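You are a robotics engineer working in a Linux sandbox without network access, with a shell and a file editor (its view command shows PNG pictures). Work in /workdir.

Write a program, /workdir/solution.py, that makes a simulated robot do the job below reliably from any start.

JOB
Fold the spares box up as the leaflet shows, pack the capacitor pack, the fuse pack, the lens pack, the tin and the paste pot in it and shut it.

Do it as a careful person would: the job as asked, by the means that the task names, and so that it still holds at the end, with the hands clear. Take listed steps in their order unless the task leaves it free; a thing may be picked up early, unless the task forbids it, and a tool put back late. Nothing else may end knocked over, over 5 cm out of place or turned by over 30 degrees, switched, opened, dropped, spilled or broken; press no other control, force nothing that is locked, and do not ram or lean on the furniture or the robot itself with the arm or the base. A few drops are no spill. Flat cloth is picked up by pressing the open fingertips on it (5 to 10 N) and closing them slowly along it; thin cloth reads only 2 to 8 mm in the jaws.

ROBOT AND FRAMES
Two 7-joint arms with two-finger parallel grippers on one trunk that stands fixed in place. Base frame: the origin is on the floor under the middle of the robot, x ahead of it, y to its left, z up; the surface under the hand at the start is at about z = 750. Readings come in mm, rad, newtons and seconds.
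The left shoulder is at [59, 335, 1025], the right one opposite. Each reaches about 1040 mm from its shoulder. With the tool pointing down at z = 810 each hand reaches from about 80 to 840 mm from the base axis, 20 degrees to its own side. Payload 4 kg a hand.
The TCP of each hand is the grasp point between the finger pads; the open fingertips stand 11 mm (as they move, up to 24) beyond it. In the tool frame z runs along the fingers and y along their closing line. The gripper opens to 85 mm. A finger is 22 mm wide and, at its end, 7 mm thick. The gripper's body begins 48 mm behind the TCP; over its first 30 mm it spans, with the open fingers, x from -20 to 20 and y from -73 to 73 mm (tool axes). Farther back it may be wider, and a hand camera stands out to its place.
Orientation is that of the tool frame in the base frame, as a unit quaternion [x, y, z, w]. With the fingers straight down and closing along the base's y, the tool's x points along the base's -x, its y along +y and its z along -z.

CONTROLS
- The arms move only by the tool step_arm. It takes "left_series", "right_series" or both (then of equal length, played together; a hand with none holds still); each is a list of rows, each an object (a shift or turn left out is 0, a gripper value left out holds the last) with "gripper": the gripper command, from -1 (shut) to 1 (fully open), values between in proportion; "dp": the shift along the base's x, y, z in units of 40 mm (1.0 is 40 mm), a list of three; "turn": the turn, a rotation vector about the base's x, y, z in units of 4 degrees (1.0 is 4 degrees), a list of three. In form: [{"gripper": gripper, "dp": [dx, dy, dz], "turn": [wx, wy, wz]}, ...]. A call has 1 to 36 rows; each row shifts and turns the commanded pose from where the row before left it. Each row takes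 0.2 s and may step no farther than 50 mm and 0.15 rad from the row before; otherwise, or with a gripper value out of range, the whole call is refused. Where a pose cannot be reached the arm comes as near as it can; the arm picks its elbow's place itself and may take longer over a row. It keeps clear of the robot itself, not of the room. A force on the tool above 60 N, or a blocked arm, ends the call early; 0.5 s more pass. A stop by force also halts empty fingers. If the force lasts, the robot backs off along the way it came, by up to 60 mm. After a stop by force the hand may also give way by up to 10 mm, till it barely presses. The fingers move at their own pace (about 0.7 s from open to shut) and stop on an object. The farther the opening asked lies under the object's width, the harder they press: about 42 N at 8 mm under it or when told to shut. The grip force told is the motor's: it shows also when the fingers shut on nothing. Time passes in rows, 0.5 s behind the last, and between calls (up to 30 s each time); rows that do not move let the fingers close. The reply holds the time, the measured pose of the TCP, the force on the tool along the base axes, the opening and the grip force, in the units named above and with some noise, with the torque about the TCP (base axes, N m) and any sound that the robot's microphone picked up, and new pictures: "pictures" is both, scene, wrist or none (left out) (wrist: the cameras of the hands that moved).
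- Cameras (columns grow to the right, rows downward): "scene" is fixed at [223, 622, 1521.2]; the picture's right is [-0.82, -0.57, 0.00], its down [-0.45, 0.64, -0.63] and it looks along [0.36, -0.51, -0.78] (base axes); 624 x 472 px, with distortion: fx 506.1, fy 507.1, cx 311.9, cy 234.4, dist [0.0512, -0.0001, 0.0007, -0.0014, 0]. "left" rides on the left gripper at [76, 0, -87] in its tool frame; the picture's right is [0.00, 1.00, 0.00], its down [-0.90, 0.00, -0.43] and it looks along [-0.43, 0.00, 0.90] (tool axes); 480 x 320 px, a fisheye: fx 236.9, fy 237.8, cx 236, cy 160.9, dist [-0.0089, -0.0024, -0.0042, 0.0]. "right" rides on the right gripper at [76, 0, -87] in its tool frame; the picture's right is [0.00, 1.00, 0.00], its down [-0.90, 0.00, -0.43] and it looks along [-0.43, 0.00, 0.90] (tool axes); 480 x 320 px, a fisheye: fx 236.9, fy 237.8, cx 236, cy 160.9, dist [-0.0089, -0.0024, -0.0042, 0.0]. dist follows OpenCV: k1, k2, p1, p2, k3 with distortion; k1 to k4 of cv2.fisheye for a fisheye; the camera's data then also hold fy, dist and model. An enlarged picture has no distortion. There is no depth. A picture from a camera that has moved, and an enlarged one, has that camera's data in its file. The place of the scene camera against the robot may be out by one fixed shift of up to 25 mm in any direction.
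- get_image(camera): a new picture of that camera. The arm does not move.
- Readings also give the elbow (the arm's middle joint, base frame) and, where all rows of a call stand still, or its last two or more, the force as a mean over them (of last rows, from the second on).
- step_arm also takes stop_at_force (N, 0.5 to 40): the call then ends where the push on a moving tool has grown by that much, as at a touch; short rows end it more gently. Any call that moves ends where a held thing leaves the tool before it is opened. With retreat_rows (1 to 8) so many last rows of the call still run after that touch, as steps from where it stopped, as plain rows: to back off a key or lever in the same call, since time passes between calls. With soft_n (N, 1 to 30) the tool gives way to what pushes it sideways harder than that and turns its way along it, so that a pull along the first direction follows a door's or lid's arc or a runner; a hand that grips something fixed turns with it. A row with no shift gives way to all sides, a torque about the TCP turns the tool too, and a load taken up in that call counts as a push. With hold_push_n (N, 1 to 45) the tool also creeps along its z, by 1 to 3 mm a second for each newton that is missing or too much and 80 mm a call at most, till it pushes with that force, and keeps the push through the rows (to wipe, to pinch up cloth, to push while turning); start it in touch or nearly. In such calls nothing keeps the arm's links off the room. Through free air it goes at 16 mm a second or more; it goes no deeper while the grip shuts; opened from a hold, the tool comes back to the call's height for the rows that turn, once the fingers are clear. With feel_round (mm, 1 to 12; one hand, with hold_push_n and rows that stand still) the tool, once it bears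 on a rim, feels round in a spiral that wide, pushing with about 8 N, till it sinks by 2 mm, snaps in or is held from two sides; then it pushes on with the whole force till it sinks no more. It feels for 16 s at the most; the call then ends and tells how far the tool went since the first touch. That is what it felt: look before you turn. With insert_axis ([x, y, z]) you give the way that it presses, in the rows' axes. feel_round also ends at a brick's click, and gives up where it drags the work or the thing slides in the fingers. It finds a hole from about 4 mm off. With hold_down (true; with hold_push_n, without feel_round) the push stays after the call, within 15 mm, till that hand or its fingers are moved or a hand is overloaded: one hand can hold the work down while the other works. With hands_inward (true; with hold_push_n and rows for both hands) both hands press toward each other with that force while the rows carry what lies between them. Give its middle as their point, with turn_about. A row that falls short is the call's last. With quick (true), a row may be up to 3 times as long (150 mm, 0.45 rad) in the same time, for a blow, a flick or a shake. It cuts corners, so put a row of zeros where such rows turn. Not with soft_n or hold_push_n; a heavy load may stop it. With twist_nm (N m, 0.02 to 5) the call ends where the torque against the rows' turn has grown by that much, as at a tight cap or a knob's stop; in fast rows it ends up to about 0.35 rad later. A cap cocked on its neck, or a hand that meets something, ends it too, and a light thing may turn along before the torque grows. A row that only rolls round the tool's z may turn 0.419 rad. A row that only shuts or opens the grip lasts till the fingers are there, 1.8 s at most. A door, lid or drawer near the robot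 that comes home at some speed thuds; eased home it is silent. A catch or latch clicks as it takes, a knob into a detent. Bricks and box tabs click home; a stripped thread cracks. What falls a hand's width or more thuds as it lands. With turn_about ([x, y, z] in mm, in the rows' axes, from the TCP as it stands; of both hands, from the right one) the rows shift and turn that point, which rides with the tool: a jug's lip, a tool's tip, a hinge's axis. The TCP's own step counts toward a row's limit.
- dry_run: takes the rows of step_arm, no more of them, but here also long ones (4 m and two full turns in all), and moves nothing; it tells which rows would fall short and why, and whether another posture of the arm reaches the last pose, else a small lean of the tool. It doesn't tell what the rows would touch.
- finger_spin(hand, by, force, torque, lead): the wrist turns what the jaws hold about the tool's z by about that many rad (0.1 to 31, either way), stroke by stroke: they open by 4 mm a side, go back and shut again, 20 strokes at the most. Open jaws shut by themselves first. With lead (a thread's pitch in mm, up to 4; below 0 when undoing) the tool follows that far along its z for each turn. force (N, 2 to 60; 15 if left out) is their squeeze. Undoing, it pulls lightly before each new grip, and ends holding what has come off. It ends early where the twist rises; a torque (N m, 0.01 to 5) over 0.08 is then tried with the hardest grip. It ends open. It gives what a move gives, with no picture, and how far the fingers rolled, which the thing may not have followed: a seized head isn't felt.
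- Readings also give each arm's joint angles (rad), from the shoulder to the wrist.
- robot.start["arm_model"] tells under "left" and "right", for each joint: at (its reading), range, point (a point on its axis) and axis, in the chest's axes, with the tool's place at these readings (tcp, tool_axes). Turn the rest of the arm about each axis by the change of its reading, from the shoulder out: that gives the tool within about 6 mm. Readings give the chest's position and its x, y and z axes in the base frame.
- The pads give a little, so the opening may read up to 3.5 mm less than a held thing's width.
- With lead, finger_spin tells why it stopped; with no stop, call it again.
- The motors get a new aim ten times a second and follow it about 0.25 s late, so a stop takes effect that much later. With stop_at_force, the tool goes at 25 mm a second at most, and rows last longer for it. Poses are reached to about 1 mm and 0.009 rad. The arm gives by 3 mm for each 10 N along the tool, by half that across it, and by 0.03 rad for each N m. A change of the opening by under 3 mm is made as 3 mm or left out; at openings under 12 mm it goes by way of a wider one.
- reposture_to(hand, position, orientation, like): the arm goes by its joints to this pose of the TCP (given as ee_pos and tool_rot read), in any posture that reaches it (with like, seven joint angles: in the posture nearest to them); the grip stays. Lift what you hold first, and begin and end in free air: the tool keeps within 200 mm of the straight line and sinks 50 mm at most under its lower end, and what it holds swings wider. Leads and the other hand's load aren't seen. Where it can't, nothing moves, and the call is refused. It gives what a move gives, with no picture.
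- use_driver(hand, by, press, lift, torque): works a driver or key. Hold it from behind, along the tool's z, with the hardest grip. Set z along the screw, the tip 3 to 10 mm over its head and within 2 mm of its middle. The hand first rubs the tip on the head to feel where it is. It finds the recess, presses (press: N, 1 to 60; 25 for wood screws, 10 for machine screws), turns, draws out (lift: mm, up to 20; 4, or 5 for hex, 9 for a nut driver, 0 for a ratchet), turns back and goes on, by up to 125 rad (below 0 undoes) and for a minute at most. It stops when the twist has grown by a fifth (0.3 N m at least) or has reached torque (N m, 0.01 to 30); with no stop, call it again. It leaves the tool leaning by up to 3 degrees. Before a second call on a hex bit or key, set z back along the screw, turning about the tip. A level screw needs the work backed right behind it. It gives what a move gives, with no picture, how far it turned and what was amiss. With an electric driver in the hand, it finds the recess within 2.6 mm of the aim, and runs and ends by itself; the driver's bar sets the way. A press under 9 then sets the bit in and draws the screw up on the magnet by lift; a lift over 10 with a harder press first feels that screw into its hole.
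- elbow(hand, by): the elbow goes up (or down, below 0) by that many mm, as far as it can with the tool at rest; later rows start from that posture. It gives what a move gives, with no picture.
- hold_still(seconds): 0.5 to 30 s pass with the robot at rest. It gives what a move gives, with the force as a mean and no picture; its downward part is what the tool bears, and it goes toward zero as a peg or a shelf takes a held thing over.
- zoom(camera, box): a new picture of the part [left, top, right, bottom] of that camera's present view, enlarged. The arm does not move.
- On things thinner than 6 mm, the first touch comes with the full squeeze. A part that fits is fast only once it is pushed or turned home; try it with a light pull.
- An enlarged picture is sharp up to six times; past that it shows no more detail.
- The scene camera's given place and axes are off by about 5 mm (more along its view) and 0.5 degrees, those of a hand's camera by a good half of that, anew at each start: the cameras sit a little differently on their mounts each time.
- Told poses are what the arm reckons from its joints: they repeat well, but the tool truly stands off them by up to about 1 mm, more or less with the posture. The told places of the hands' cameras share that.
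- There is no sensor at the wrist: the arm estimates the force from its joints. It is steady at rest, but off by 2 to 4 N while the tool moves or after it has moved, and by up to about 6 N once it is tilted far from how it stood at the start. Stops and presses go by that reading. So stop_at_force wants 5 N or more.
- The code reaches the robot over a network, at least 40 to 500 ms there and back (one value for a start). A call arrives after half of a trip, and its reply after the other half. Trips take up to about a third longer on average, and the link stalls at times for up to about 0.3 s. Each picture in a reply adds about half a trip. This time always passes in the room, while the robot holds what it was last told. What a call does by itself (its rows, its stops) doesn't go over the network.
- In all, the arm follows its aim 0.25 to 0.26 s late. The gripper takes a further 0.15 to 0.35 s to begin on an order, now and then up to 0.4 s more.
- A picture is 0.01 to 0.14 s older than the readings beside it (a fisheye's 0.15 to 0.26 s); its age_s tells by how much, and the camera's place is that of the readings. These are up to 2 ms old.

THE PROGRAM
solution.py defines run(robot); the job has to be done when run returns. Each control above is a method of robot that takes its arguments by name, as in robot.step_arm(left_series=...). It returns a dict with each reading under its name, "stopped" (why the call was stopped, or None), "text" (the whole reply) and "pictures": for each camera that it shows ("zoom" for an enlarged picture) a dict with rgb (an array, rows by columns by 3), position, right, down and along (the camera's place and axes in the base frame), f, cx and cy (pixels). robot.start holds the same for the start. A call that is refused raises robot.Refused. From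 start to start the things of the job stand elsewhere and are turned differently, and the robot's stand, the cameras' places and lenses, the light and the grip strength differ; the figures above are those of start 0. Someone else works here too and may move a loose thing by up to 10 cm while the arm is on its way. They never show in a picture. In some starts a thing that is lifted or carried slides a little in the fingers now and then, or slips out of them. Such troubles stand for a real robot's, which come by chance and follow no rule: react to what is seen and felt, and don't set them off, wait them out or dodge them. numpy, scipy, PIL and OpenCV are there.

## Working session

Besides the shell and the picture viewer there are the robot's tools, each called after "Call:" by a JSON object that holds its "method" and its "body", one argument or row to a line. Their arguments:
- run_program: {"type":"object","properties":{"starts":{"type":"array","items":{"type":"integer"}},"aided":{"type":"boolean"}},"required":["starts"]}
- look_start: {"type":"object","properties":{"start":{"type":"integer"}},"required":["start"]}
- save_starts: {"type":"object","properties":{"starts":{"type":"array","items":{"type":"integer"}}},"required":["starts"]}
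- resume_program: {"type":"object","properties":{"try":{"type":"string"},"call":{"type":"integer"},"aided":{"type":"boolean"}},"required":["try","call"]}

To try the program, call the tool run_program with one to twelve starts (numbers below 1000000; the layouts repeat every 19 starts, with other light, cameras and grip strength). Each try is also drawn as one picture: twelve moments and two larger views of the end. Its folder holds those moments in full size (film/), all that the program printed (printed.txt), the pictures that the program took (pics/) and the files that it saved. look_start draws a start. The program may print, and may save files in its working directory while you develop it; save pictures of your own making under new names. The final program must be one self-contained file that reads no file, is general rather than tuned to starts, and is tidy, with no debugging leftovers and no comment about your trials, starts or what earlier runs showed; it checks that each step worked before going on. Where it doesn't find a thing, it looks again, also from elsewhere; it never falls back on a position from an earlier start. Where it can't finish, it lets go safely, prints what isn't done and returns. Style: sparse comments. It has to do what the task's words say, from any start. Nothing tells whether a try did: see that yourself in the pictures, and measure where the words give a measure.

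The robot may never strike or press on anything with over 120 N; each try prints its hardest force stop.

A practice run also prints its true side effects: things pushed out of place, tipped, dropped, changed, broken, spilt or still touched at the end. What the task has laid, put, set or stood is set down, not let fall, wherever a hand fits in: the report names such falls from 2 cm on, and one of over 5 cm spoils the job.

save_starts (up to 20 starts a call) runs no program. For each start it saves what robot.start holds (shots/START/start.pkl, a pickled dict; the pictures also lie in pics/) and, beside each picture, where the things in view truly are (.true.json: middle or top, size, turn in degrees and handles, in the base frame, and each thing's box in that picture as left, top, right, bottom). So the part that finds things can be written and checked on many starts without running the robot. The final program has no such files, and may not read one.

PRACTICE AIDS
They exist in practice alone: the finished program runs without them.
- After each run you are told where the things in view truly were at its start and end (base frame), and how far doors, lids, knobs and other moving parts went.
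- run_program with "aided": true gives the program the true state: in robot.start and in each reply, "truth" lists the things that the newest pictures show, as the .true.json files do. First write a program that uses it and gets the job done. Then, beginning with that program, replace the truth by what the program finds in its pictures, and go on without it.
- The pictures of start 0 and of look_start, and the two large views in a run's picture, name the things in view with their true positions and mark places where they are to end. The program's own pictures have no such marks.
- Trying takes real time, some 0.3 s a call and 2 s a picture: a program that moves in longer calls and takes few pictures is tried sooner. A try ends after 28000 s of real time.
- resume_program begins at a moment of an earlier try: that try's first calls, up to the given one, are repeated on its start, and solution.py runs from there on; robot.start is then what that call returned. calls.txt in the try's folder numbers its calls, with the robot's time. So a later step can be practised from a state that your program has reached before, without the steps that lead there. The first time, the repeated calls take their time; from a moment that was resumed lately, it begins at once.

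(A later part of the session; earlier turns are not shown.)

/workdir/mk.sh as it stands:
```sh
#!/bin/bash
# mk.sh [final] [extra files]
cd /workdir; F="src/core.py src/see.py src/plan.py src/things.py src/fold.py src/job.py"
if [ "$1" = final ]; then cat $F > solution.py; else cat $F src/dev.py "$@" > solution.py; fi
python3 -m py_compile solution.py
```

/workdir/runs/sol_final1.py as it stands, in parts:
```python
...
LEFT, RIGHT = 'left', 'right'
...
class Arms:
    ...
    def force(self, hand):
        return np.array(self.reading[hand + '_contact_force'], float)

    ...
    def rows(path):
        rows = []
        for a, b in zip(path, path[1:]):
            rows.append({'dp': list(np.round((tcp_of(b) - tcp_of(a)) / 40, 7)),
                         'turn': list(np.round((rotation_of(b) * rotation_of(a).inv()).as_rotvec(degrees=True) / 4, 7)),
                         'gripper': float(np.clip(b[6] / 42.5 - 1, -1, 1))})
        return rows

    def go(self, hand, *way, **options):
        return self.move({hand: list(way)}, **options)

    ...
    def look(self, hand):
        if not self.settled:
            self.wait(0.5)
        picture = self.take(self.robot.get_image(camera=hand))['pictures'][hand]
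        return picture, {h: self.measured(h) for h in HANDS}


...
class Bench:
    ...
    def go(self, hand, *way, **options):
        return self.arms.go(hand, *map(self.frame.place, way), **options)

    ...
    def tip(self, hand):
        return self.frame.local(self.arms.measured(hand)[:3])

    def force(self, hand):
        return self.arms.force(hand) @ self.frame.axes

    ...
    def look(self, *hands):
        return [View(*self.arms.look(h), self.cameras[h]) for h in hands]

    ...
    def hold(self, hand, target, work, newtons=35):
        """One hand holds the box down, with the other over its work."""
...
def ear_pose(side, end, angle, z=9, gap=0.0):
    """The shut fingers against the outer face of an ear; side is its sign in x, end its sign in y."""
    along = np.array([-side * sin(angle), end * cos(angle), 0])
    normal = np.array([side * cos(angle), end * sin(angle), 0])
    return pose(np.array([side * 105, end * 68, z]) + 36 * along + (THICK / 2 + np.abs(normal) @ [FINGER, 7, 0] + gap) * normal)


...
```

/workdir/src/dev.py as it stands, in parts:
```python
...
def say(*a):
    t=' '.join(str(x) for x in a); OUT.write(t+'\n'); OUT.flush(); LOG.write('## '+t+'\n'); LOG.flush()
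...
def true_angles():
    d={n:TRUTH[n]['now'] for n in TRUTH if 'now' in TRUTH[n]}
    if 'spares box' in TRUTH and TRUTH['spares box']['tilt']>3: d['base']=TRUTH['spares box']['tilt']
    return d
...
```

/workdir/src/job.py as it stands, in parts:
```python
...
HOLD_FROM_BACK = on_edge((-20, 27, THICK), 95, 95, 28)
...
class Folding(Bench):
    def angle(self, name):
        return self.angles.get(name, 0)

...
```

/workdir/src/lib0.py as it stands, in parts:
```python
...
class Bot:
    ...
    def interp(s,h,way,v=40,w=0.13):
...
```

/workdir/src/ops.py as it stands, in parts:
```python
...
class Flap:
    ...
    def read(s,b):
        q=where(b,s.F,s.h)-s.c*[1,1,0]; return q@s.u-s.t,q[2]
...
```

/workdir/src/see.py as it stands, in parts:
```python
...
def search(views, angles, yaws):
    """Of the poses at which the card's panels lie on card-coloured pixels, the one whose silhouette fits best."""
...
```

View /workdir/tmp/a.png

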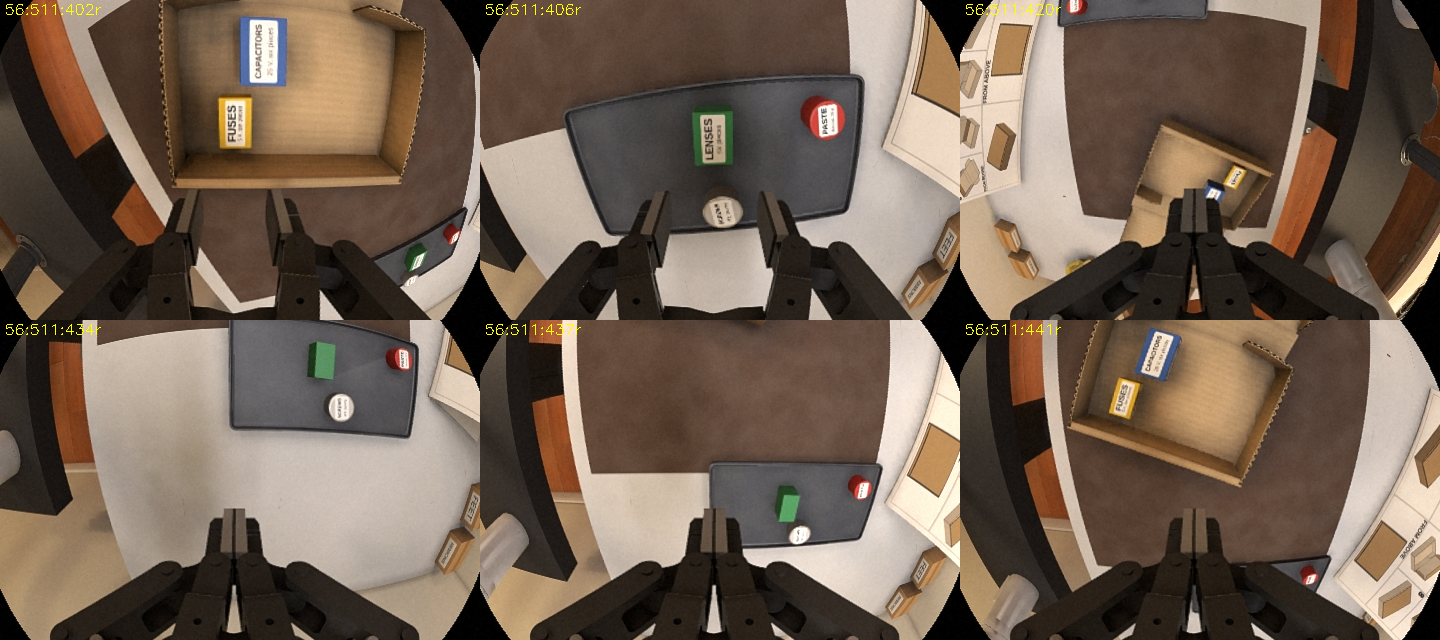

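```bash
cd /workdir; cat tmp/lg.sh; cat tmp/tr.sh; cat tmp/ds.py; cat tmp/res.py; grep -n "fold_ear" -A12 runs/057_start511/out.txt | head -60 | cut -c1-220
```

```text
#!/bin/bash
# lg.sh run start from to
grep -E '^c[0-9]+ ' /workdir/runs/$(printf %03d $1)_start$2/log.txt | awk -v a=$3 -v b=$4 '{n=substr($1,2)+0; if(n>=a&&n<=b) print}' | tr -s ' ' | sed 's/\[ /[/g' | if [ -n "$5" ]; then cat; else sed -E 's/ j\[[^]]*\]//g'; fi
#!/bin/bash
# tr.sh run : troubles and notable notes by start
for d in /workdir/runs/$(printf %03d $1)_start*; do echo "== ${d##*_} $(grep -E '^[a-z_]+.* s[0-9]+ c' $d/out.txt | sed -n 6p | sed 's/.* at //')"
awk '/^[a-z]/{step=$1} /TROUBLE|CLEAR|leant|stopped|thud|crack|EASE -[0-9][0-9]/{print "  " step, $0}' $d/out.txt | grep -v "stop_at_force\|push .*grew\|touch" | sed "s/; the commanded pose is now the measured one//" | tr -s ' ' | cut -c1-${2:-170} | head -${3:-8}; done
exec(open('/workdir/tmp/lv.py').read().split("if __name__")[0])
import multiprocessing as mp
def cases():
    out=[]
    for d in sorted(glob.glob('runs/04[2-9]_start*')+glob.glob('runs/0[5-9]?_start*')):
        if os.path.exists(d+'/items.pkl'):
            D=pickle.load(open(d+'/items.pkl','rb'))
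            out+=[(d,i) for i in range(len(D))]
    return out
def evaluate(case,names=THINGS):
    d,i=case; L=pickle.load(open(d+'/items.pkl','rb'))[i]; rows=[]
    for k,v in enumerate(views_of(d,L)):
        for n in names:
            q,f=spot(v,n); t=L['truth'].get(n)
            if t is None: rows.append((d,i,k,n,q,np.nan,False,v.position[2]-TABLE,np.nan)); continue
            e=np.linalg.norm(f.origin[:2]-t['centre'][:2])
            P=np.array([[t['centre'][0]+a,t['centre'][1]+b,775.] for a in (-20,20) for b in (-20,20)])
            vis=sample(v.clear,v.project(P)).min()>.9 and np.abs(v.position[:2]-t['centre'][:2]).max()<260
            rows.append((d,i,k,n,q,e,vis,v.position[2]-TABLE,wrap(2*(f.yaw-t['yaw']))/2))
    return rows
def summary(rows,names=THINGS):
    for n in names:
        R=[r for r in rows if r[3]==n]
        hit=np.array([r[4] for r in R if r[6] and r[5]<10]); miss=[r for r in R if r[6] and r[5]>=10]
        false=sorted([r for r in R if not r[5]<15],key=lambda r:-r[4])
        print('%-15s hits %d pct(0,1,5,50) %s  miss %d  false top %s  err95 %.1f yaw95 %.0f'%(n,len(hit),np.round(np.percentile(hit,[0,1,5,50]),2).tolist(),len(miss),['%.2f'%r[4] for r in false[:6]],np.percentile([r[5] for r in R if r[6] and r[5]<10],95),np.percentile([abs(r[8]) for r in R if r[6] and r[5]<10],95)))
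        print('     weakest',[(r[0][5:],r[1],r[2],round(float(r[4]),2)) for r in sorted([r for r in R if r[6] and r[5]<10],key=lambda r:r[4])[:4]])
        print('     false  ',[(r[0][5:],r[1],r[2]) for r in false[:4]],' miss',[(r[0][5:],r[1],r[2],round(float(r[4]),2)) for r in miss[:4]])
if __name__=='__main__':
    C=cases(); print(len(C))
    with mp.Pool() as p: rows=sum(p.map(evaluate,C),[])
    pickle.dump(rows,open('tmp/rows.pkl','wb')); summary(rows)
# res.py run start step -> exp/resume.py
import sys,pickle,base64,zlib,glob,numpy as np
run,start,step=map(int,sys.argv[1:4]); d='/workdir/runs/%03d_start%d'%(run,start)
s=pickle.load(open(d+'/saved.pkl','rb'))[step]; s['room']=pickle.load(open(d+'/room.pkl','rb'))
open('/workdir/exp/resume.py','w').write("import base64,zlib\nSTATE['from']=%d; STATE['restore']=pickle.loads(zlib.decompress(base64.b64decode(%r)))\n"%(step,base64.b64encode(zlib.compress(pickle.dumps(s)))))
print('call',s['calls'])
14:fold_ear[1, -1] s4 c77 t146 at [475.  93.] -20
15-   #7 c84 lr q0.93 mv [-0.1  0.4] -0.1 err [ 0.1 -0.4] -0.3  (0.2s)
16-   #8 c93 r q1.00,1.00 mv [ 0.7 -0.8] 0.1 err [ 0.8 -1.2] -0.2 s+ 86/86 fe+ 83/81 (0.3s)
17:fold_ear[-1, -1] s5 c93 t180 at [475.  92.] -20
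18-   #9 c96 r q0.98 mv [-0.7 -0.4] 0.2 err [-0.1 -1.6] -0.1  (0.1s)
19-   #10 c101 r q0.87,0.96 mv [-2.7  9.4] -3.3 err [-1.4 -1.2] 0.5 s- 86/94 fe- 83/94 (0.3s)
20-lift_front s6 c101 t194 at [475. 102.] -23
21-   #11 c106 lr q0.94 mv [ 1.8 -0.8] -0.6 err [ 0.4 -2. ] -0.1 s- 86/94 fe- 83/94 (0.2s)
22-   #12 c120 r q0.93,0.90 mv [1.4 0.8] 0.5 err [ 0.7 -1.2] -0.2 fw 32/32 s- 86/94 fe- 83/94 (0.3s)
23-curl_front s7 c120 t219 at [478. 100.] -23
24-   #13 c125 lr q0.79 mv [-0.4 -0.7] 0.1 err [ 0.3 -1.9] -0.1 s- 86/94 fe- 83/94 (0.2s)
25-   #14 c143 r q0.97,0.95 mv [-0.4 -0.4] 0.5 err [-0.2 -2.5] 0.3 fw 53/51 wt 57/40 iw 32/7 s- 91/94 fe- 88/94 s+ 91/92 fe+ 88/88 (0.3s)
26-lock_front s8 c143 t259 at [477. 100.] -23
27-   #15 c146 r q0.93 mv [-0.7 -0.7] 0.4 err [-0.8 -3.2] 0.6 wt 57/40 iw 32/7 fe- 88/94 (0.1s)
28-  note c153 t276: ['stopped in row 6 (right hand): the held thing left the tool; the commanded pose is now the measured one']
29-   #16 c160 r q0.95,0.94 mv [0.9 0.8] -0.3 err [-0.2 -1.2] 0.2 fw 89/90 wt 80/72 iw 100/107 (0.2s)
--
32:fold_ear[-1, 1] s9 c170 t298 at [477. 100.] -23
33-   #18 c173 l q0.91 mv [ 0.3 -0.3] 0.1 err [-0.1 -1.6] 0.2 wt 80/87 iw 100/92 (0.1s)
34-   #19 c178 l q0.86,0.83 mv [-0.2  0.2] -0.0 err [-0.6 -1.5] 0.1 wt 80/88 iw 100/91 be- 83/84 (0.4s)
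35:fold_ear[1, 1] s10 c178 t311 at [477. 100.] -23
36-   #20 c181 l q0.94 mv [0.7 0.9] -0.2 err [ 0.1 -0.6] -0.1 wt 80/88 iw 100/91 (0.2s)
37-   #21 c186 l q0.99,0.98 mv [-0.3  0.1] -0.0 err [-0.1 -0.5] -0.1 wt 80/88 iw 100/91 be+ 83/84 (0.4s)
38-lift_back s11 c186 t326 at [478. 101.] -23
39-   #22 c191 rl q0.98 mv [-0.4  0.3] 0.1 err [-0.4 -0.2] -0.1 wt 80/89 iw 100/90 (0.2s)
40-   #23 c207 l q0.94,0.95 mv [0.8 1.3] -1.2 err [-1.1  0.4] -0.4 wt 80/89 iw 100/90 bw 30/31 l 6 be- 87/86 (0.4s)
41-fold_tuck[('wing', -1)] s12 c207 t354 at [479. 102.] -24
42-   #24 c212 rl q0.70,0.72 mv [-1.3 -1.2] -0.2 err [-2.3 -0.6] -0.6  (0.5s)
43-   #25 c221 l q0.87,0.88 mv [0.9 1. ] 0.3 err [-1.2 -1. ] -0.3 b 29/30 l 0/3 (0.3s)
44-   #26 c224 l q0.91 mv [ 0.7 -0.1] 0.1 err [-0.6 -1.1] -0.2  (0.2s)
45-   #27 c236 l q0.70,0.90 mv [0.8 2.1] 0.1 err [0.2 1. ] -0.1 w- 38/2 (0.4s)
46-  TROUBLE c236: it did not stay folded
47-   #28 c254 lrl q0.92,0.92,0.92,0.92 mv [-1.2 -2. ] -0.6 err [-0.9  0.2] -0.7 b 0 wt 80/89 iw 100/90 l 7/3 w- 38/2 (3.3s)
```

```bash
cd /workdir; cmp solution.py runs/sol_final1.py && echo "solution = final1"; tmp/lg.sh 57 511 94 102; sed -n 46,62p runs/057_start511/out.txt | cut -c1-220; tmp/lg.sh 57 511 224 236; nproc
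```

```text
solution = final1
c94 t182.7 [-20.1 18.6 7.2] w0.0 F[-1.7 -0.8 34. ] | [-146.1 -73.3 75.3] w0.0 F[0. 0.5 0.3]
c95 t183.8 [-20.1 18.6 7.2] w0.0 F[-1.7 -0.8 33.9] | [-146.3 -73.5 75.5] w0.0 F[-0.1 0.8 0.1]
c96 t183.8 [-20.1 18.6 7.2] w0.0 F[-1.7 -0.8 33.9] | [-146.3 -73.5 75.5] w0.0 F[-0.1 0.8 0.1]
c97 t185.2 [-19.4 19. 7.2] w0.0 F[-1.9 -0.7 34.2] | [-146.2 -73.7 7. ] w0.0 F[-0.5 0.5 0. ]
c98 t189.4 [-18.6 28.6 7. ] w0.0 F[-3.8 11. 32.8] | [-74.6 -66.5 11. ] w0.0 F[2.6 -33.9 14. ]
c99 t192.7 [-18.5 28.8 7.1] w0.0 F[-3.9 10.4 33.4] | [-164.6 -96.1 100.1] w0.0 F[-0.5 1. -0.5]
c100 t193.7 [-18.4 28.6 7.1] w0.0 F[-3.8 10.3 33.5] | [-164.9 -95.9 99.7] w0.0 F[-0.5 1.2 -0.2]
c101 t193.7 [-18.4 28.6 7.1] w0.0 F[-3.8 10.3 33.5] | [-164.9 -95.9 99.7] w0.0 F[-0.5 1.2 -0.2]
c102 t195.1 [-21.5 8.3 20.2] w0.0 F[0.4 -0.6 -0.3] | [-156. -114.3 99.7] w0.0 F[-0.7 1.2 -0.1]
  TROUBLE c236: it did not stay folded
   #28 c254 lrl q0.92,0.92,0.92,0.92 mv [-1.2 -2. ] -0.6 err [-0.9  0.2] -0.7 b 0 wt 80/89 iw 100/90 l 7/3 w- 38/2 (3.3s)
fold_tuck[('wing', -1)] s12 c254 t427 at [479. 102.] -25
   #29 c258 rl q0.75 mv [-1.7  0.2] -0.3 err [-2.8  0.5] -0.6 w- 38/2 (0.2s)
   #30 c267 l q0.73,0.68,0.68,0.64 mv [-2.2 -0. ] -0.3 err [-5.3 -0.5] -1.3 b 26/29 l 0/3 w- 38/2 (1.0s)
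   #31 c270 l q0.98 mv [4.1 0.5] 0.9 err [-1.2 -0.8] -0.4 w- 38/2 (0.2s)
   #32 c282 l q0.93,0.92 mv [-1.2  0.4] -0.7 err [-2.2 -0.4] -0.1 w- 92/92 (0.4s)
fold_tuck[('wing', 1)] s13 c282 t478 at [478. 103.] -25
   #33 c285 l q1.00 mv [1.2 1. ] 0.1 err [-1.   0.6] -0.0  (0.2s)
   #34 c297 l q0.97,0.99 mv [-1.2 -0.5] -1.0 err [-2.4  0.1] -2.0 w+ 92/89 (0.4s)
fold_tuck['flap'] s14 c297 t505 at [478. 103.] -26
   #35 c301 l q0.88 mv [0.2 0.2] 1.0 err [-2.1  0.3] -1.0  (0.2s)
   #36 c316 lr q0.92,0.90 mv [ 2.6 -1.5] 0.4 err [ 0.1 -0.1] -0.1 b 0 wt 80/88 iw 100/91 l 7/3 f 48/50 (0.7s)
pack['capacitor pack'] s15 c316 t541 at [480. 101.] -25
   i0 c323 cap 0.80 -0,-0 | fus 0.74 -1,1 | len 0.77 -1,-1 | tin 0.99 -1,2 | pas 0.72 -1,-0
   i1 c326 cap 0.81 0,2 | fus 0.73 1,1 | len 0.82 1,1 | tin 0.97 1,2 | pas 0.82 -0,1
   #37 c333 lr q0.86 mv [0.3 1.7] 0.2 err [0.3 1.8] 0.1 wt 80/88 iw 100/91 (0.2s)
c224 t374.4 [-150.9 213.3 76.6] w0.0 F[-0.2 -1.3 0.2] | [0.4 158.2 3.1] w0.0 F[-1.6 -0.8 29.2]
c225 t375.7 [-150.8 213.9 12.7] w0.0 F[0.5 -0.6 0.9] | [-0.1 158.3 3.1] w0.0 F[-1.5 -0.8 29.2]
c226 t377.1 [-149.9 213.4 -0.4] w0.0 F[0.2 -1.3 2.3] | [-0.1 158.3 3.1] w0.0 F[-1.6 -0.7 29.1]
c227 t377.8 [-149.1 213.4 -0.4] w0.0 F[-2. -1. 3.2] | [-0.1 158.3 3.1] w0.0 F[-1.6 -0.7 29. ]
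c228 t379.4 [-144.6 214.1 -0.2] w0.0 F[-16.6 1.2 9.8] | [-0.1 158.3 3.1] w0.0 F[-1.3 -0.4 28.7]
c229 t380.2 [-144.7 214.1 -0.2] w0.0 F[-17.7 0.4 10.2] | [-0.1 158.3 3.1] w0.0 F[-1.2 -0.3 28.7]
c230 t383.0 [-125.5 213.5 19.1] w0.0 F[-0.6 -1.6 0.4] | [0.7 158.4 3.1] w0.0 F[-0.7 -0.3 28.6]
c231 t384.4 [-150.8 214.4 3.2] w0.0 F[-0.3 -0.8 1.3] | [0.7 158.4 3.1] w0.0 F[-0.8 -0.6 28.9]
c232 t388.6 [-84.3 213.8 11.8] w0.0 F[-0.6 0.2 2.4] | [0.7 158.4 3.1] w0.0 F[-0.9 -0.5 29. ]
c233 t394.1 [-84.4 213.9 12.1] w0.0 F[-0.5 0.2 2.5] | [0.7 158.4 3.1] w0.0 F[-0.8 -0.2 28.8]
c234 t396.7 [-123.8 213.7 90.7] w0.0 F[-0.6 -0.3 1.1] | [0.7 158.4 3.1] w0.0 F[-0.9 -0.3 28.7]
c235 t397.8 [-124.1 213.4 91.1] w0.0 F[-0.4 -0.4 1.3] | [0.7 158.4 3.1] w0.0 F[-0.9 -0.3 28.7]
c236 t397.8 [-124.1 213.4 91.1] w0.0 F[-0.4 -0.4 1.3] | [0.7 158.4 3.1] w0.0 F[-0.9 -0.3 28.7]
2
```

```bash
cd /workdir; grep -h TROUBLE -B3 runs/04[6-9]_start*/out.txt runs/05*_start*/out.txt | grep TROUBLE | sed -E 's/c[0-9]+//' | sort | uniq -c | sort -rn | head -30; ls -d runs/04[6-9]_start* runs/05*_start* | wc -l; cat tmp/lv.py | head -30
```

```text
      8   TROUBLE : stopped in row 8 (right hand): the arm was blocked (upper arm on something outside); the commanded p
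      4   TROUBLE : the lid did not stay shut
      4   TROUBLE : the fuse pack is not to be seen
      3   TROUBLE in recover : a pose is out of reach
      2   TROUBLE : the tabs did not click home
      2   TROUBLE : stopped in row 4 (right hand): the arm was blocked (upper arm on something outside); the commanded p
      2   TROUBLE : it did not stay folded
      1   TROUBLE : the tabs are not in their slots
      1   TROUBLE : the lens pack is not in the jaws
      1   TROUBLE : the capacitor pack slipped out
      1   TROUBLE : stopped in row 9 (right hand): the arm was blocked; the commanded pose is now the measured one
      1   TROUBLE : it slipped out
      1   TROUBLE : a pose is out of reach
61
import os,sys,pickle,glob; os.makedirs('/workdir/tmp/m',exist_ok=True); os.chdir('/workdir')
for _f in ('core','see','plan','things'): exec(open(f'src/{_f}.py').read())
np.set_printoptions(precision=1,suppress=True,linewidth=200)
def rundir(run,start): return glob.glob('runs/%03d_start%d'%(run,start))[0]
def views_of(d,L):
    C={}
    for h,v in L['cams'].items(): C[h]=Camera(h); vars(C[h]).update(v)
    return [View({**p,'rgb':cv2.imread(pic(d,h,p))[...,::-1]},poses,C[h]) for h,c,p,poses in L['shots']]
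import json,functools
@functools.cache
def _index(d,h): return [(f[:-4]+'png',json.load(open(f))) for f in sorted(glob.glob(f'{d}/pics/*_{h}.json'))]
def pic(d,h,p): return min(_index(d,h),key=lambda e:np.abs(np.subtract(e[1]['position'],p['position'])).sum()+abs(e[1].get('age_s',0)-p.get('age_s',0))*10)[0]
def load(run,start,name='looks'):
    d=rundir(run,start); return d,pickle.load(open(f'{d}/{name}.pkl','rb'))
def overlay(v,frame,angles,reach=3,z=1.6):
    im=np.clip(v.rgb[...,::-1]*(0.6+0.4*v.clear[...,None]),0,255).astype(np.uint8); im=cv2.resize(im,None,fx=z,fy=z,interpolation=cv2.INTER_CUBIC)
    pl=placements(frame,angles); P=lambda q:(((q+.5)*z-.5)*16).astype(np.int32)
    for n,(p,_) in OUTLINES.items(): cv2.polylines(im,[P(v.project(carry(pl[n],p)))],True,(255,0,0),1,cv2.LINE_AA,4)
    for n,e in v.edges(pl,reach)[0].items():
        for q in e[2]: cv2.circle(im,tuple(int(a) for a in P(q)),24,(0,255,0),-1,cv2.LINE_AA,4)
    return im
def grid(ims,cols=2):
    while len(ims)%cols: ims.append(ims[0]*0)
    cv2.imwrite('tmp/a.png',np.vstack([np.hstack(ims[i:i+cols]) for i in range(0,len(ims),cols)]))
if __name__=='__main__':
    ims=[]
    for a in sys.argv[1:]:
        run,start,i,*k=a.split(':'); d,D=load(int(run),int(start)); L=D[int(i)]
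        for v in views_of(d,L)[:2]:
            if k and k[0]=='c': ims.append(cv2.resize(np.uint8(np.dstack([v.card*255]*3)),None,fx=1.6,fy=1.6))
```

```bash
cd /workdir; cat > tmp/es.py <<'EOF'
# forces at the end of ear sweeps and wing folds
import glob,re,numpy as np,sys
np.set_printoptions(precision=1,suppress=True,linewidth=200)
def parse(l):
    out=[]
    for part in l.split('|'):
        m=re.search(r'\[([^\]]*)\] w(\S+) F\[([^\]]*)\]',part); out.append((np.array(m[1].split(),float),np.array(m[3].split(),float)))
    return out
R={}
for d in sorted(sum([glob.glob('/workdir/runs/%03d_start*'%int(r)) for r in sys.argv[1:]],[])):
    try: L=open(d+'/log.txt').read().split('\n')
    except: continue
    step=None; rows=[]
    def flush():
        if step and rows:
            if step.startswith('fold_ear'):
                h=1 if ', -1]' in step else 0
                c=[r for r in rows if r[h][0][2]<16 and abs(r[h][0][0])<110 and np.abs(r[h][0][1])>25 and abs(r[h][0][0])>50]
                if c: R.setdefault(step,[]).append((d[14:],*c[-1][h]))
            elif 'wing' in step:
                c=[r for r in rows if r[0][0][2]<25 and abs(r[0][0][0])<100]
                if c: R.setdefault(step,[]).append((d[14:],*c[-1][0]))
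    for l in L:
        m=re.match(r'## (\w+(\[.*\])?) s\d+ c',l)
        if m: flush(); step=m[1]; rows=[]
        elif re.match(r'c\d+ ',l): rows.append(parse(l))
    flush()
for k,v in R.items():
    A=np.array([[*a,*b] for _,a,b in v]); med=np.median(A,axis=0); print(k,len(v),'med',med,'sd',1.48*np.median(np.abs(A-med),axis=0))
    for i in np.argsort(-np.abs(A-med).max(axis=1))[:4]: print('    ',v[i][0],A[i])
EOF
python3 tmp/es.py 46 48 49 51 55 57
```

```text
fold_ear[1, -1] 46 med [ 76.4 -41.8   8.9  -0.8  -0.9   0.2] sd [0.7 0.8 0.6 0.9 1.1 0.8]
     046_start11 [ 77.  -42.4   8.7  -4.8  -1.2   0. ]
     049_start106 [ 75.7 -42.1   9.2  -1.8  -3.2   0.2]
     049_start102 [ 74.1 -41.2   9.   -1.3  -1.6  -0.6]
     055_start126 [ 76.1 -39.6   8.5  -0.8   0.4   2.1]
fold_ear[-1, -1] 46 med [-76.3 -41.5   8.6   0.8  -0.8   0.4] sd [0.8 0.5 0.7 0.9 1.  1.2]
     057_start511 [-74.6 -66.5  11.    2.6 -33.9  14. ]
     051_start110 [-72.7 -46.5  14.8   3.7 -13.   12.3]
     048_start17 [-71.9 -45.7  13.8   2.9  -9.6  12.3]
     049_start109 [-72.4 -46.6  14.1   2.1 -12.2  12.1]
fold_ear[-1, 1] 44 med [-76.7  41.5   8.9   1.1   0.6  -0.2] sd [0.6 0.7 0.7 1.2 1.4 1.4]
     055_start303 [-75.3  41.8   7.5   2.2   3.9   0.9]
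     051_start111 [-77.4  42.1   8.   -0.3   0.8  -3.2]
     048_start4 [-76.7  41.5   9.6  -1.6  -2.    1.1]
     051_start112 [-76.1  42.    8.9   2.5  -1.8   1.7]
fold_ear[1, 1] 44 med [76.7 41.3  8.7 -0.9  0.5  0.2] sd [0.8 0.6 0.7 1.  1.4 1. ]
     055_start303 [77.7 41.1  7.2 -2.1  3.4  0.8]
     051_start124 [77.3 41.6  8.4 -1.7  3.  -0.1]
     055_start127 [76.2 41.4  9.6 -3.4  0.  -1. ]
     046_start11 [76.9 41.   9.2 -3.  -1.5  1.2]
fold_tuck[('wing', -1)] 45 med [-84.8 213.8  11.7  -1.7  -0.4   4.1] sd [0.6 0.6 0.6 1.6 1.2 1.3]
     049_start103 [-85.  214.2  10.7  -2.7   2.8   3. ]
     046_start13 [-85.1 214.9  10.5  -4.6   1.2   4.2]
     048_start4 [-84.3 213.8  11.9  -3.6  -0.1   6.8]
     055_start303 [-85.5 213.2   9.8  -4.4   1.4   5.3]
fold_tuck[('wing', 1)] 44 med [ 85.6 213.8  12.8   0.7  -0.8   4.4] sd [0.6 0.6 0.7 1.3 0.8 1. ]
     046_start1 [ 85.2 213.8  12.1   0.5  -4.6   4.7]
     049_start100 [ 85.6 212.6  13.2   0.5  -4.1   3. ]
     051_start115 [ 85.9 215.1  13.3   1.7  -1.2   1.2]
     048_start4 [ 86.9 214.   13.5  -0.6  -2.3   7.4]
```

```bash
cd /workdir; for r in 051_start110 048_start17 049_start109 057_start511; do echo "== $r"; awk '/^lock_front/{exit} {print}' runs/$r/out.txt | grep -v CLEAR | cut -c1-170 | tail -n +3; done; sed -i 's/\[:4\]: print/[:int(__import__("os").environ.get("N",4))]: print/' tmp/es.py; N=9 python3 tmp/es.py 46 48 49 51 55 57 | sed -n 11,20p
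```

```text
== 051_start110
  ELBOW c14 right 67->47
   #0 c17 lrl q0.98 mv [497.8 173.1] -69.6 err [ 0.3 -1.8] -0.1  (1.8s)
raise_side[1] s1 c17 t27 at [498. 173.] -70
  ELBOW c19 left 81->53
   #1 c22 rl q0.98 mv [0.4 0.2] 0.0 err [ 0.7 -1.7] -0.1  (0.1s)
   #2 c41 l q1.00,1.00 mv [-0.8  0.6] -0.2 err [-0.9 -1.2] -0.1 s- 94/93 fe- -41/-39 be- -39/-39 (0.3s)
slide_to_site s2 c41 t71 at [498. 174.] -70
   #3 c48 l q0.78 mv [-0.  -2.8] 0.2 err [-0.9 -4.1] 0.0  (0.1s)
   #4 c56 l q0.98 mv [-1.7  2.8] 0.2 err [-0.6 -1.7] -0.3  (0.1s)
raise_side[2] s3 c56 t109 at [444. 143.] -15
  ELBOW c59 left 120->69
   #5 c62 lr q0.98 mv [-0.1  1. ] 0.2 err [-0.8 -0.6] -0.1  (0.1s)
   #6 c79 r q0.98,0.98 mv [ 0.9 -0.6] -0.1 err [ 0.2 -1. ] -0.1 s+ 93/94 fe+ -42/-41 be+ -40/-41 (0.3s)
fold_ear[1, -1] s4 c79 t154 at [445. 143.] -15
   #7 c85 lr q0.96 mv [-0.6  0.9] -0.2 err [-0.4 -0.1] -0.4  (0.2s)
   #8 c93 r q0.99,0.99 mv [ 1.2 -1.8] 0.1 err [ 0.8 -1.8] -0.2 s+ 86/86 fe+ 83/82 (0.3s)
fold_ear[-1, -1] s5 c93 t177 at [445. 142.] -15
   #9 c96 r q0.93 mv [-0.5  0. ] 0.1 err [ 0.3 -1.8] -0.1  (0.1s)
   #10 c101 r q0.98,0.98 mv [0.2 0.9] 0.1 err [ 0.5 -0.9] -0.1 s- 86/87 fe- 83/79 (0.3s)
lift_front s6 c101 t193 at [445. 143.] -15
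   #11 c106 lr q0.93 mv [-0.2 -0.4] -0.1 err [ 0.3 -1.5] -0.1  (0.2s)
   #12 c119 r q0.93,0.91 mv [1.6 0.1] 0.6 err [ 0.3 -0.8] -0.1 fw 34/32 (0.3s)
curl_front s7 c119 t220 at [447. 143.] -14
   #13 c124 lr q0.93 mv [ 0.2 -0.8] 0.0 err [ 0.6 -1.6] -0.1  (0.2s)
   #14 c142 r q0.98,0.97 mv [-0.5 -0.3] 0.5 err [-0.1 -1.9] 0.4 fw 52/51 wt 57/56 iw 32/30 s- 91/91 fe- 88/88 s+ 91/92 fe+ 88/88 (0.3s)
== 048_start17
  ELBOW c14 right 117->60
   #0 c17 lrl q0.99 mv [580.   19.8] -67.6 err [ 0.5 -1.9] 0.2  (1.7s)
raise_side[1] s1 c17 t31 at [580.  20.] -68
   #1 c22 rl q0.96 mv [-0.3  0.2] -0.3 err [ 0.2 -1.7] -0.1  (0.1s)
   #2 c40 l q0.98,0.96 mv [-1.1  0.7] -0.3 err [-1.2 -1.5] -0.1 s- 94/94 fe- -41/-39 be- -39/-39 (0.2s)
slide_to_site s2 c40 t83 at [580.  21.] -68
  ELBOW c45 left 187->47
   #3 c47 l q0.98 mv [ 0.7 -0.5] 0.0 err [-0.6 -2. ] -0.1  (0.1s)
   #4 c56 l q0.86 mv [-0.   0.6] -0.2 err [-0.8 -1.4] -0.2  (0.1s)
raise_side[2] s3 c56 t128 at [475.  66.] -5
  ELBOW c58 left 64->48
   #5 c61 rl q0.95 mv [ 0.1 -0.8] 0.3 err [-0.8 -2.2] 0.2  (0.1s)
   #6 c79 l q0.99,0.99 mv [0.3 1.7] -0.2 err [ 0.6 -0.9] -0.2 s+ 93/93 fe+ -42 be+ -37/-39 (0.3s)
fold_ear[1, -1] s4 c79 t176 at [475.  66.] -5
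   #7 c86 lr q0.89 mv [-0.1 -0.4] 0.2 err [ 0.5 -1.3] -0.0  (0.2s)
   #8 c95 r q1.00,1.00 mv [ 1.1 -1.8] 0.2 err [ 1.6 -2.9] 0.0 s+ 86/86 fe+ 83/85 (0.2s)
fold_ear[-1, -1] s5 c95 t214 at [476.  64.] -5
   #9 c99 r q0.97 mv [-0.6  1.1] 0.1 err [ 1.  -1.8] 0.1  (0.1s)
   #10 c104 r q0.97,0.97 mv [-0.5  0.5] 0.1 err [ 0.3 -1.5] 0.4 s- 86/87 fe- 83/79 (0.2s)
lift_front s6 c104 t232 at [475.  66.] -4
   #11 c109 lr q0.92 mv [ 0.1 -0.4] -0.1 err [ 0.5 -1.9] 0.3  (0.1s)
   #12 c123 r q0.86,0.85 mv [0.9 0.1] 0.4 err [ 0.1 -1.2] 0.2 fw 33/33 (0.3s)
curl_front s7 c123 t262 at [476.  65.] -4
   #13 c128 lr q0.93 mv [ 0.8 -0.4] -0.0 err [ 0.9 -1.6] 0.2  (0.2s)
   #14 c145 r q0.80,0.83 mv [-1.2 -1.6] 0.3 err [-1. -3.] 0.3 fw 52/51 wt 57/56 iw 32/30 s- 91/92 fe- 88/88 s+ 91/92 fe+ 88/88 (0.2s)
== 049_start109
  ELBOW c12 left 75->57
   #0 c16 lrl q0.99 mv [569.6  52. ] -41.9 err [-0.2 -1.5] 0.4  (1.9s)
raise_side[1] s1 c16 t27 at [570.  52.] -42
   #1 c22 rl q0.95 mv [-0.3  0.2] -0.2 err [-0.5 -1.3] 0.2  (0.1s)
   #2 c41 l q0.99,0.99 mv [0.2 0.7] -0.1 err [-0.6 -0.6] 0.1 s- 94/94 fe- -41/-39 be- -39/-39 (0.3s)
slide_to_site s2 c41 t81 at [570.  53.] -42
  ELBOW c45 left 90->69
   #3 c47 l q0.97 mv [-0.6 -1.4] 0.1 err [-1.2 -2.1] 0.2  (0.1s)
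   #4 c55 l q0.96 mv [1.2 0.7] 0.2 err [-0.9 -0.5] 0.3  (0.1s)
raise_side[2] s3 c55 t115 at [476.  66.] -5
   #5 c59 rl q0.97 mv [ 0.1 -0.9] 0.1 err [-0.9 -1.4] 0.4  (0.1s)
   #6 c77 l q0.98,0.99 mv [ 0.9 -0.6] -0.0 err [ 0.2 -2.2] 0.1 s+ 94/94 fe+ -42/-40 be+ -39/-40 (0.2s)
fold_ear[1, -1] s4 c77 t162 at [477.  64.] -5
   #7 c83 lr q0.95 mv [-0.7  0.9] 0.0 err [-0.5 -1.3] 0.1  (0.2s)
   #8 c92 r q1.00,1.00 mv [ 0.6 -1. ] 0.4 err [ 0.1 -2.3] 0.5 s+ 86/86 fe+ 83/81 (0.2s)
fold_ear[-1, -1] s5 c92 t197 at [477.  64.] -4
   #9 c95 r q0.96 mv [-0.7  2. ] -0.1 err [-0.7 -0.3] 0.5  (0.1s)
   #10 c100 r q0.94,0.94 mv [-0.1  0.6] 0.1 err [-0.7  0.1] 0.5 s- 86/87 fe- 83/79 (0.3s)
lift_front s6 c100 t213 at [476.  67.] -4
   #11 c105 lr q0.96 mv [-0.2 -1.1] -0.1 err [-0.9 -1. ] 0.4  (0.2s)
   #12 c120 r q0.85,0.82 mv [0.5 1.1] 0.1 err [-1.4  0.5] 0.4 fw 31/32 (0.3s)
curl_front s7 c120 t244 at [477.  67.] -4
   #13 c125 lr q0.92 mv [ 0.8 -1.3] -0.0 err [-0.7 -0.8] 0.4  (0.2s)
   #14 c142 r q0.80,0.78 mv [ 1.  -0.3] -0.2 err [-0.1 -1. ] 0.0 fw 50/51 wt 57/56 iw 32/30 s- 91/92 fe- 88/88 s+ 91/92 fe+ 88/88 (0.2s)
== 057_start511
raise_side[1] s1 c16 t25 at [580.  21.] -68
   #1 c21 rl q0.97 mv [ 0.4 -0.1] 0.0 err [-0.1 -1.5] -0.1  (0.2s)
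   #2 c39 l q0.97,0.98 mv [-0.7  0.4] -0.4 err [-1.  -1.4] -0.3 s- 95/93 fe- -42/-39 be- -40/-39 (0.3s)
slide_to_site s2 c39 t66 at [580.  21.] -68
  ELBOW c44 left 198->50
   #3 c46 l q0.84 mv [ 0.5 -1.5] 0.2 err [-0.6 -3. ] -0.1  (0.1s)
   #4 c54 l q0.80 mv [-1.9  1.6] -0.5 err [-1.2 -1.3] -0.4  (0.1s)
raise_side[2] s3 c54 t105 at [474.  92.] -20
  ELBOW c56 right 90->76
   #5 c59 rl q0.93 mv [0.3 0.2] 0.1 err [-0.9 -1.2] -0.3  (0.2s)
   #6 c77 l q0.99,0.99 mv [0.5 0.7] 0.1 err [ 0.1 -0.7] -0.2 s+ 92/93 fe+ -42 be+ -38/-39 (0.4s)
fold_ear[1, -1] s4 c77 t146 at [475.  93.] -20
   #7 c84 lr q0.93 mv [-0.1  0.4] -0.1 err [ 0.1 -0.4] -0.3  (0.2s)
   #8 c93 r q1.00,1.00 mv [ 0.7 -0.8] 0.1 err [ 0.8 -1.2] -0.2 s+ 86/86 fe+ 83/81 (0.3s)
fold_ear[-1, -1] s5 c93 t180 at [475.  92.] -20
   #9 c96 r q0.98 mv [-0.7 -0.4] 0.2 err [-0.1 -1.6] -0.1  (0.1s)
   #10 c101 r q0.87,0.96 mv [-2.7  9.4] -3.3 err [-1.4 -1.2] 0.5 s- 86/94 fe- 83/94 (0.3s)
lift_front s6 c101 t194 at [475. 102.] -23
   #11 c106 lr q0.94 mv [ 1.8 -0.8] -0.6 err [ 0.4 -2. ] -0.1 s- 86/94 fe- 83/94 (0.2s)
   #12 c120 r q0.93,0.90 mv [1.4 0.8] 0.5 err [ 0.7 -1.2] -0.2 fw 32/32 s- 86/94 fe- 83/94 (0.3s)
curl_front s7 c120 t219 at [478. 100.] -23
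   #13 c125 lr q0.79 mv [-0.4 -0.7] 0.1 err [ 0.3 -1.9] -0.1 s- 86/94 fe- 83/94 (0.2s)
   #14 c143 r q0.97,0.95 mv [-0.4 -0.4] 0.5 err [-0.2 -2.5] 0.3 fw 53/51 wt 57/40 iw 32/7 s- 91/94 fe- 88/94 s+ 91/92 fe+ 88/88 (0.3s)
fold_ear[-1, -1] 46 med [-76.3 -41.5   8.6   0.8  -0.8   0.4] sd [0.8 0.5 0.7 0.9 1.  1.2]
     057_start511 [-74.6 -66.5  11.    2.6 -33.9  14. ]
     051_start110 [-72.7 -46.5  14.8   3.7 -13.   12.3]
     048_start17 [-71.9 -45.7  13.8   2.9  -9.6  12.3]
     049_start109 [-72.4 -46.6  14.1   2.1 -12.2  12.1]
     048_start18 [-76.3 -42.1   8.9   2.8   2.2   1.6]
     046_start1 [-76.7 -42.5   7.9   0.7  -1.   -2.2]
     046_start11 [-75.6 -41.5   7.7  -1.7  -0.8   0.9]
     046_start6 [-76.  -40.8   9.1   1.2  -1.4  -1.6]
     055_start303 [-76.4 -41.7   7.7   0.2  -0.6  -1.6]
```

```bash
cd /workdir
python3 tmp/res.py 57 511 5
cat > exp/e1.py <<'EOF'
class Done(Exception): pass
def _fold_ear(self, side, end):
    name = ('front ear', side); hand = RIGHT
    start = self.angle(name) - 12
    ready = ear_pose(side, end, start, 7, 6)
    self.hold(LEFT, HOLD_FROM_BACK, ready)
    self.go(hand, ready, speed=25)
    def show(tag):
        self.look(RIGHT); self.look(LEFT); ta=true_angles()
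        say(tag,'tip',self.tip(hand),'F',self.force(hand),'side %.1f ear %.1f'%(ta[('side',side)],ta[name]))
    show('ready')
    A=np.linspace(start,155,18)
    for part in (A[:7],A[7:10],A[10:11],A[11:12],A[12:13],A[13:15],A[15:]):
        self.go(hand, *[ear_pose(side, end, a, np.interp(a, (55, 118, 145), (7, 17, 9))) for a in part], speed=12)
        show('a %.0f'%part[-1])
    raise Done
Folding.fold_ear=_fold_ear
_run=run
def run(robot):
    with suppress(Done): _run(robot)
EOF
./mk.sh exp/resume.py exp/e1.py
```

```text
call 93
```

Call:
{"method": "resume_program", "body": {
  "try": "057_start511",
  "call": 93,
  "aided": true
}}

```text
start 511: the program ran to its end; ended at 204 s after 35 calls; force stops 0; side effects: spares is still touched; spares left front ear is still touched; picture: runs/058_start511/film.png
truly, at the start (base frame, mm): spares box middle [582.0, 21.0, 752.0], turned -68.0 degrees; capacitor pack middle [538.0, -246.0, 767.0], turned 87.0 degrees; spares box inside top [583.0, 22.0, 753.0], turned -68.0 degrees; fuse pack middle [708.0, -276.0, 764.0], turned 94.0 degrees; lens pack middle [623.0, -215.0, 765.0], turned 85.0 degrees; tin middle [623.0, -282.0, 764.0], turned 96.0 degrees; paste pot middle [708.0, -207.0, 766.0], turned 96.0 degrees; black parts tray middle [623.0, -246.0, 755.0], turned 90.0 degrees; spares box left front ear middle [445.0, 99.0, 752.0], turned to -0.0 degrees (shut 90.0, open 0.0); spares box inner wall middle [447.0, -34.0, 752.0], turned to 0.0 degrees (shut 90.0, open 0.0); spares box wall top middle [470.0, -24.0, 752.0], turned to 0.0 degrees (shut 90.0, open 0.0); spares box front wall middle [494.0, -14.0, 752.0], turned to -0.0 degrees (shut 90.0, open 0.0); spares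 box right front ear middle [539.0, -130.0, 752.0], turned to 0.0 degrees (shut 90.0, open 0.0); spares box left side middle [535.0, 136.0, 752.0], turned to -0.0 degrees (shut 90.0, open 0.0); spares box right side middle [628.0, -94.0, 752.0], turned to 0.0 degrees (shut 90.0, open 0.0); spares box left back ear middle [622.0, 171.0, 752.0], turned to 0.0 degrees (shut 90.0, open 0.0)
truly, at the end (base frame, mm): spares box middle [475.0, 93.0, 752.0], turned -20.0 degrees; capacitor pack middle [538.0, -246.0, 767.0], turned 87.0 degrees; spares box inside top [476.0, 95.0, 753.0], turned -20.0 degrees; fuse pack middle [708.0, -276.0, 764.0], turned 94.0 degrees; lens pack middle [623.0, -215.0, 765.0], turned 85.0 degrees; tin middle [623.0, -282.0, 764.0], turned 96.0 degrees; paste pot middle [708.0, -207.0, 766.0], turned 96.0 degrees; spares box left front ear middle [375.0, 86.0, 775.0], turned to 158.4 degrees (shut 90.0, open 0.0); spares box left side middle [379.0, 129.0, 774.0], turned to 87.5 degrees (shut 90.0, open 0.0); spares box back wall middle [508.0, 182.0, 752.0], turned to 0.2 degrees (shut 90.0, open 0.0); spares box front wall middle [443.0, 5.0, 752.0], turned to -0.0 degrees (shut 90.0, open 0.0); spares box wall top middle [434.0, -20.0, 752.0], turned to 0.2 degrees (shut 90.0, open 0.0); spares box left back ear middle [394.0, 217.0, 773.0], turned to -39.3 degrees (shut 90.0, open 0.0); spares box right side middle [572.0, 58.0, 774.0], turned to 86.2 degrees (shut 90.0, open 0.0); spares box inner wall middle [425.0, -43.0, 752.0], turned to -0.0 degrees (shut 90.0, open 0.0); spares box right front ear middle [521.0, -1.0, 776.0], turned to 80.8 degrees (shut 90.0, open 0.0)
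truly, parts that move: spares box left front ear turns from 90 (shut) to 0 (open) degrees: -0 at the start, -72.3 to 158.9 on the way, 158.4 at the end; spares box inner wall turns from 90 (shut) to 0 (open) degrees: 0 at the start, 0 to 0 on the way, -0 at the end; spares box wall top turns from 90 (shut) to 0 (open) degrees: 0 at the start, 0 to 0.2 on the way, 0.2 at the end; spares box front wall turns from 90 (shut) to 0 (open) degrees: -0 at the start, -0.1 to 0.1 on the way, -0 at the end; spares box right front ear turns from 90 (shut) to 0 (open) degrees: 0 at the start, -72.7 to 157.9 on the way, 80.8 at the end; spares box left side turns from 90 (shut) to 0 (open) degrees: -0 at the start, -0 to 158.8 on the way, 87.5 at the end; spares box right side turns from 90 (shut) to 0 (open) degrees: 0 at the start, 0 to 158.9 on the way, 86.2 at the end; spares box left back ear turns from 90 (shut) to 0 (open) degrees: 0 at the start, -72.2 to 0 on the way, -39.3 at the end
```

```bash
cd /workdir; cat runs/058_start511/out.txt | cut -c1-200
```

```text
_fold_ear[-1, -1] s5 c93 t180 at [475.  92.] -20
   #0 c96 r q0.99 mv [-0.9 -0.1] 0.3 err [-0.3 -1.4] -0.0 s- 95/90 fe- -42/-39 be- -40/-39 s+ 86/86 fe+ 83/81 be+ -38/-39 (0.1s)
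ready tip [-145.7  -74.2    7.4] F [-0.2  0.2 -0.1] side 89.8 ear -39.2
a 20 tip [-106.8 -106.5    7.4] F [-0.7  1.1 -1.1] side 90.0 ear 12.1
a 57 tip [ -84.5 -101.2    7.3] F [-5.1 -2.2  1. ] side 92.6 ear 49.1
a 69 tip [-76.3 -92.5   9.8] F [-1.1 -0.1  0.1] side 92.1 ear 70.3
a 81 tip [-71.7 -83.9  11.5] F [-0.3  0.6 -0.2] side 91.4 ear 85.8
a 94 tip [-68.8 -75.7  13.2] F [-1.3 -0.2 -0.2] side 91.6 ear 102.5
a 118 tip [-66.9 -62.8  17.3] F [-1.2  0.3  0.1] side 89.4 ear 124.0
a 155 tip [-77.  -42.    9.2] F [-0.2  0.5  0.1] side 87.5 ear 158.4
```

```bash
cd /workdir; cat > exp/e1.py <<'EOF'
class Done(Exception): pass
def _fold_ear(self, side, end):
    name = ('front ear', side); hand = RIGHT
    start = self.angle(name) - 12
    ready = ear_pose(side, end, start, 7, 6)
    self.hold(LEFT, HOLD_FROM_BACK, ready)
    self.go(hand, ready, speed=25)
    def show(tag):
        self.look(RIGHT); self.look(LEFT); ta=true_angles()
        say(tag,'tip',self.tip(hand),'F',self.force(hand),'side %.1f ear %.1f'%(ta[('side',side)],ta[name]))
    A=np.linspace(start,155,18)
    for part in PARTS(A):
        self.go(hand, *[ear_pose(side, end, a, np.interp(a, *RISE)) for a in part], speed=12)
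        show('a %.0f'%part[-1])
    raise Done
Folding.fold_ear=_fold_ear
_run=run
def run(robot):
    with suppress(Done): _run(robot)
RISE=((50, 94, 118, 145), (7, 25, 25, 9))
PARTS=lambda A:(A[:10],A[10:11],A[11:12],A[12:13],A[13:15],A[15:])
EOF
./mk.sh exp/resume.py exp/e1.py
```

```text
(no output)
```

Call:
{"method": "resume_program", "body": {
  "try": "057_start511",
  "call": 93,
  "aided": true
}}

```text
start 511: the program ran to its end; ended at 201 s after 28 calls; force stops 0; side effects: spares is still touched; spares left front ear is still touched; picture: runs/059_start511/film.png
truly, at the start (base frame, mm): spares box middle [582.0, 21.0, 752.0], turned -68.0 degrees; capacitor pack middle [538.0, -246.0, 767.0], turned 87.0 degrees; spares box inside top [583.0, 22.0, 753.0], turned -68.0 degrees; fuse pack middle [708.0, -276.0, 764.0], turned 94.0 degrees; lens pack middle [623.0, -215.0, 765.0], turned 85.0 degrees; tin middle [623.0, -282.0, 764.0], turned 96.0 degrees; paste pot middle [708.0, -207.0, 766.0], turned 96.0 degrees; black parts tray middle [623.0, -246.0, 755.0], turned 90.0 degrees; spares box left front ear middle [445.0, 99.0, 752.0], turned to -0.0 degrees (shut 90.0, open 0.0); spares box inner wall middle [447.0, -34.0, 752.0], turned to 0.0 degrees (shut 90.0, open 0.0); spares box wall top middle [470.0, -24.0, 752.0], turned to 0.0 degrees (shut 90.0, open 0.0); spares box front wall middle [494.0, -14.0, 752.0], turned to -0.0 degrees (shut 90.0, open 0.0); spares box right front ear middle [539.0, -130.0, 752.0], turned to 0.0 degrees (shut 90.0, open 0.0); spares box left side middle [535.0, 136.0, 752.0], turned to -0.0 degrees (shut 90.0, open 0.0); spares box right side middle [628.0, -94.0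, 752.0], turned to 0.0 degrees (shut 90.0, open 0.0); spares box left back ear middle [622.0, 171.0, 752.0], turned to 0.0 degrees (shut 90.0, open 0.0)
truly, at the end (base frame, mm): spares box middle [475.0, 93.0, 752.0], turned -20.0 degrees; capacitor pack middle [538.0, -246.0, 767.0], turned 87.0 degrees; spares box inside top [476.0, 95.0, 753.0], turned -20.0 degrees; fuse pack middle [708.0, -276.0, 764.0], turned 94.0 degrees; lens pack middle [623.0, -215.0, 765.0], turned 85.0 degrees; tin middle [623.0, -282.0, 764.0], turned 96.0 degrees; paste pot middle [708.0, -207.0, 766.0], turned 96.0 degrees; spares box left front ear middle [375.0, 86.0, 774.0], turned to 158.7 degrees (shut 90.0, open 0.0); spares box left side middle [379.0, 128.0, 774.0], turned to 88.2 degrees (shut 90.0, open 0.0); spares box back wall middle [508.0, 182.0, 752.0], turned to 0.2 degrees (shut 90.0, open 0.0); spares box front wall middle [443.0, 5.0, 752.0], turned to -0.0 degrees (shut 90.0, open 0.0); spares box wall top middle [434.0, -20.0, 752.0], turned to 0.1 degrees (shut 90.0, open 0.0); spares box left back ear middle [394.0, 217.0, 773.0], turned to -39.3 degrees (shut 90.0, open 0.0); spares box right side middle [572.0, 58.0, 774.0], turned to 86.2 degrees (shut 90.0, open 0.0); spares box inner wall middle [425.0, -43.0, 752.0], turned to -0.0 degrees (shut 90.0, open 0.0); spares box right front ear middle [521.0, -1.0, 776.0], turned to 80.9 degrees (shut 90.0, open 0.0)
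truly, parts that move: spares box left front ear turns from 90 (shut) to 0 (open) degrees: -0 at the start, -39.2 to 159.3 on the way, 158.7 at the end; spares box inner wall turns from 90 (shut) to 0 (open) degrees: 0 at the start, 0 to 0 on the way, -0 at the end; spares box wall top turns from 90 (shut) to 0 (open) degrees: 0 at the start, 0 to 0.1 on the way, 0.1 at the end; spares box front wall turns from 90 (shut) to 0 (open) degrees: -0 at the start, -0 to -0 on the way, -0 at the end; spares box right front ear turns from 90 (shut) to 0 (open) degrees: 0 at the start, 0 to 80.9 on the way, 80.9 at the end; spares box left side turns from 90 (shut) to 0 (open) degrees: -0 at the start, -0 to 92.4 on the way, 88.2 at the end; spares box right side turns from 90 (shut) to 0 (open) degrees: 0 at the start, 0 to 86.2 on the way, 86.2 at the end; spares box left back ear turns from 90 (shut) to 0 (open) degrees: 0 at the start, -39.3 to 0 on the way, -39.3 at the end
```

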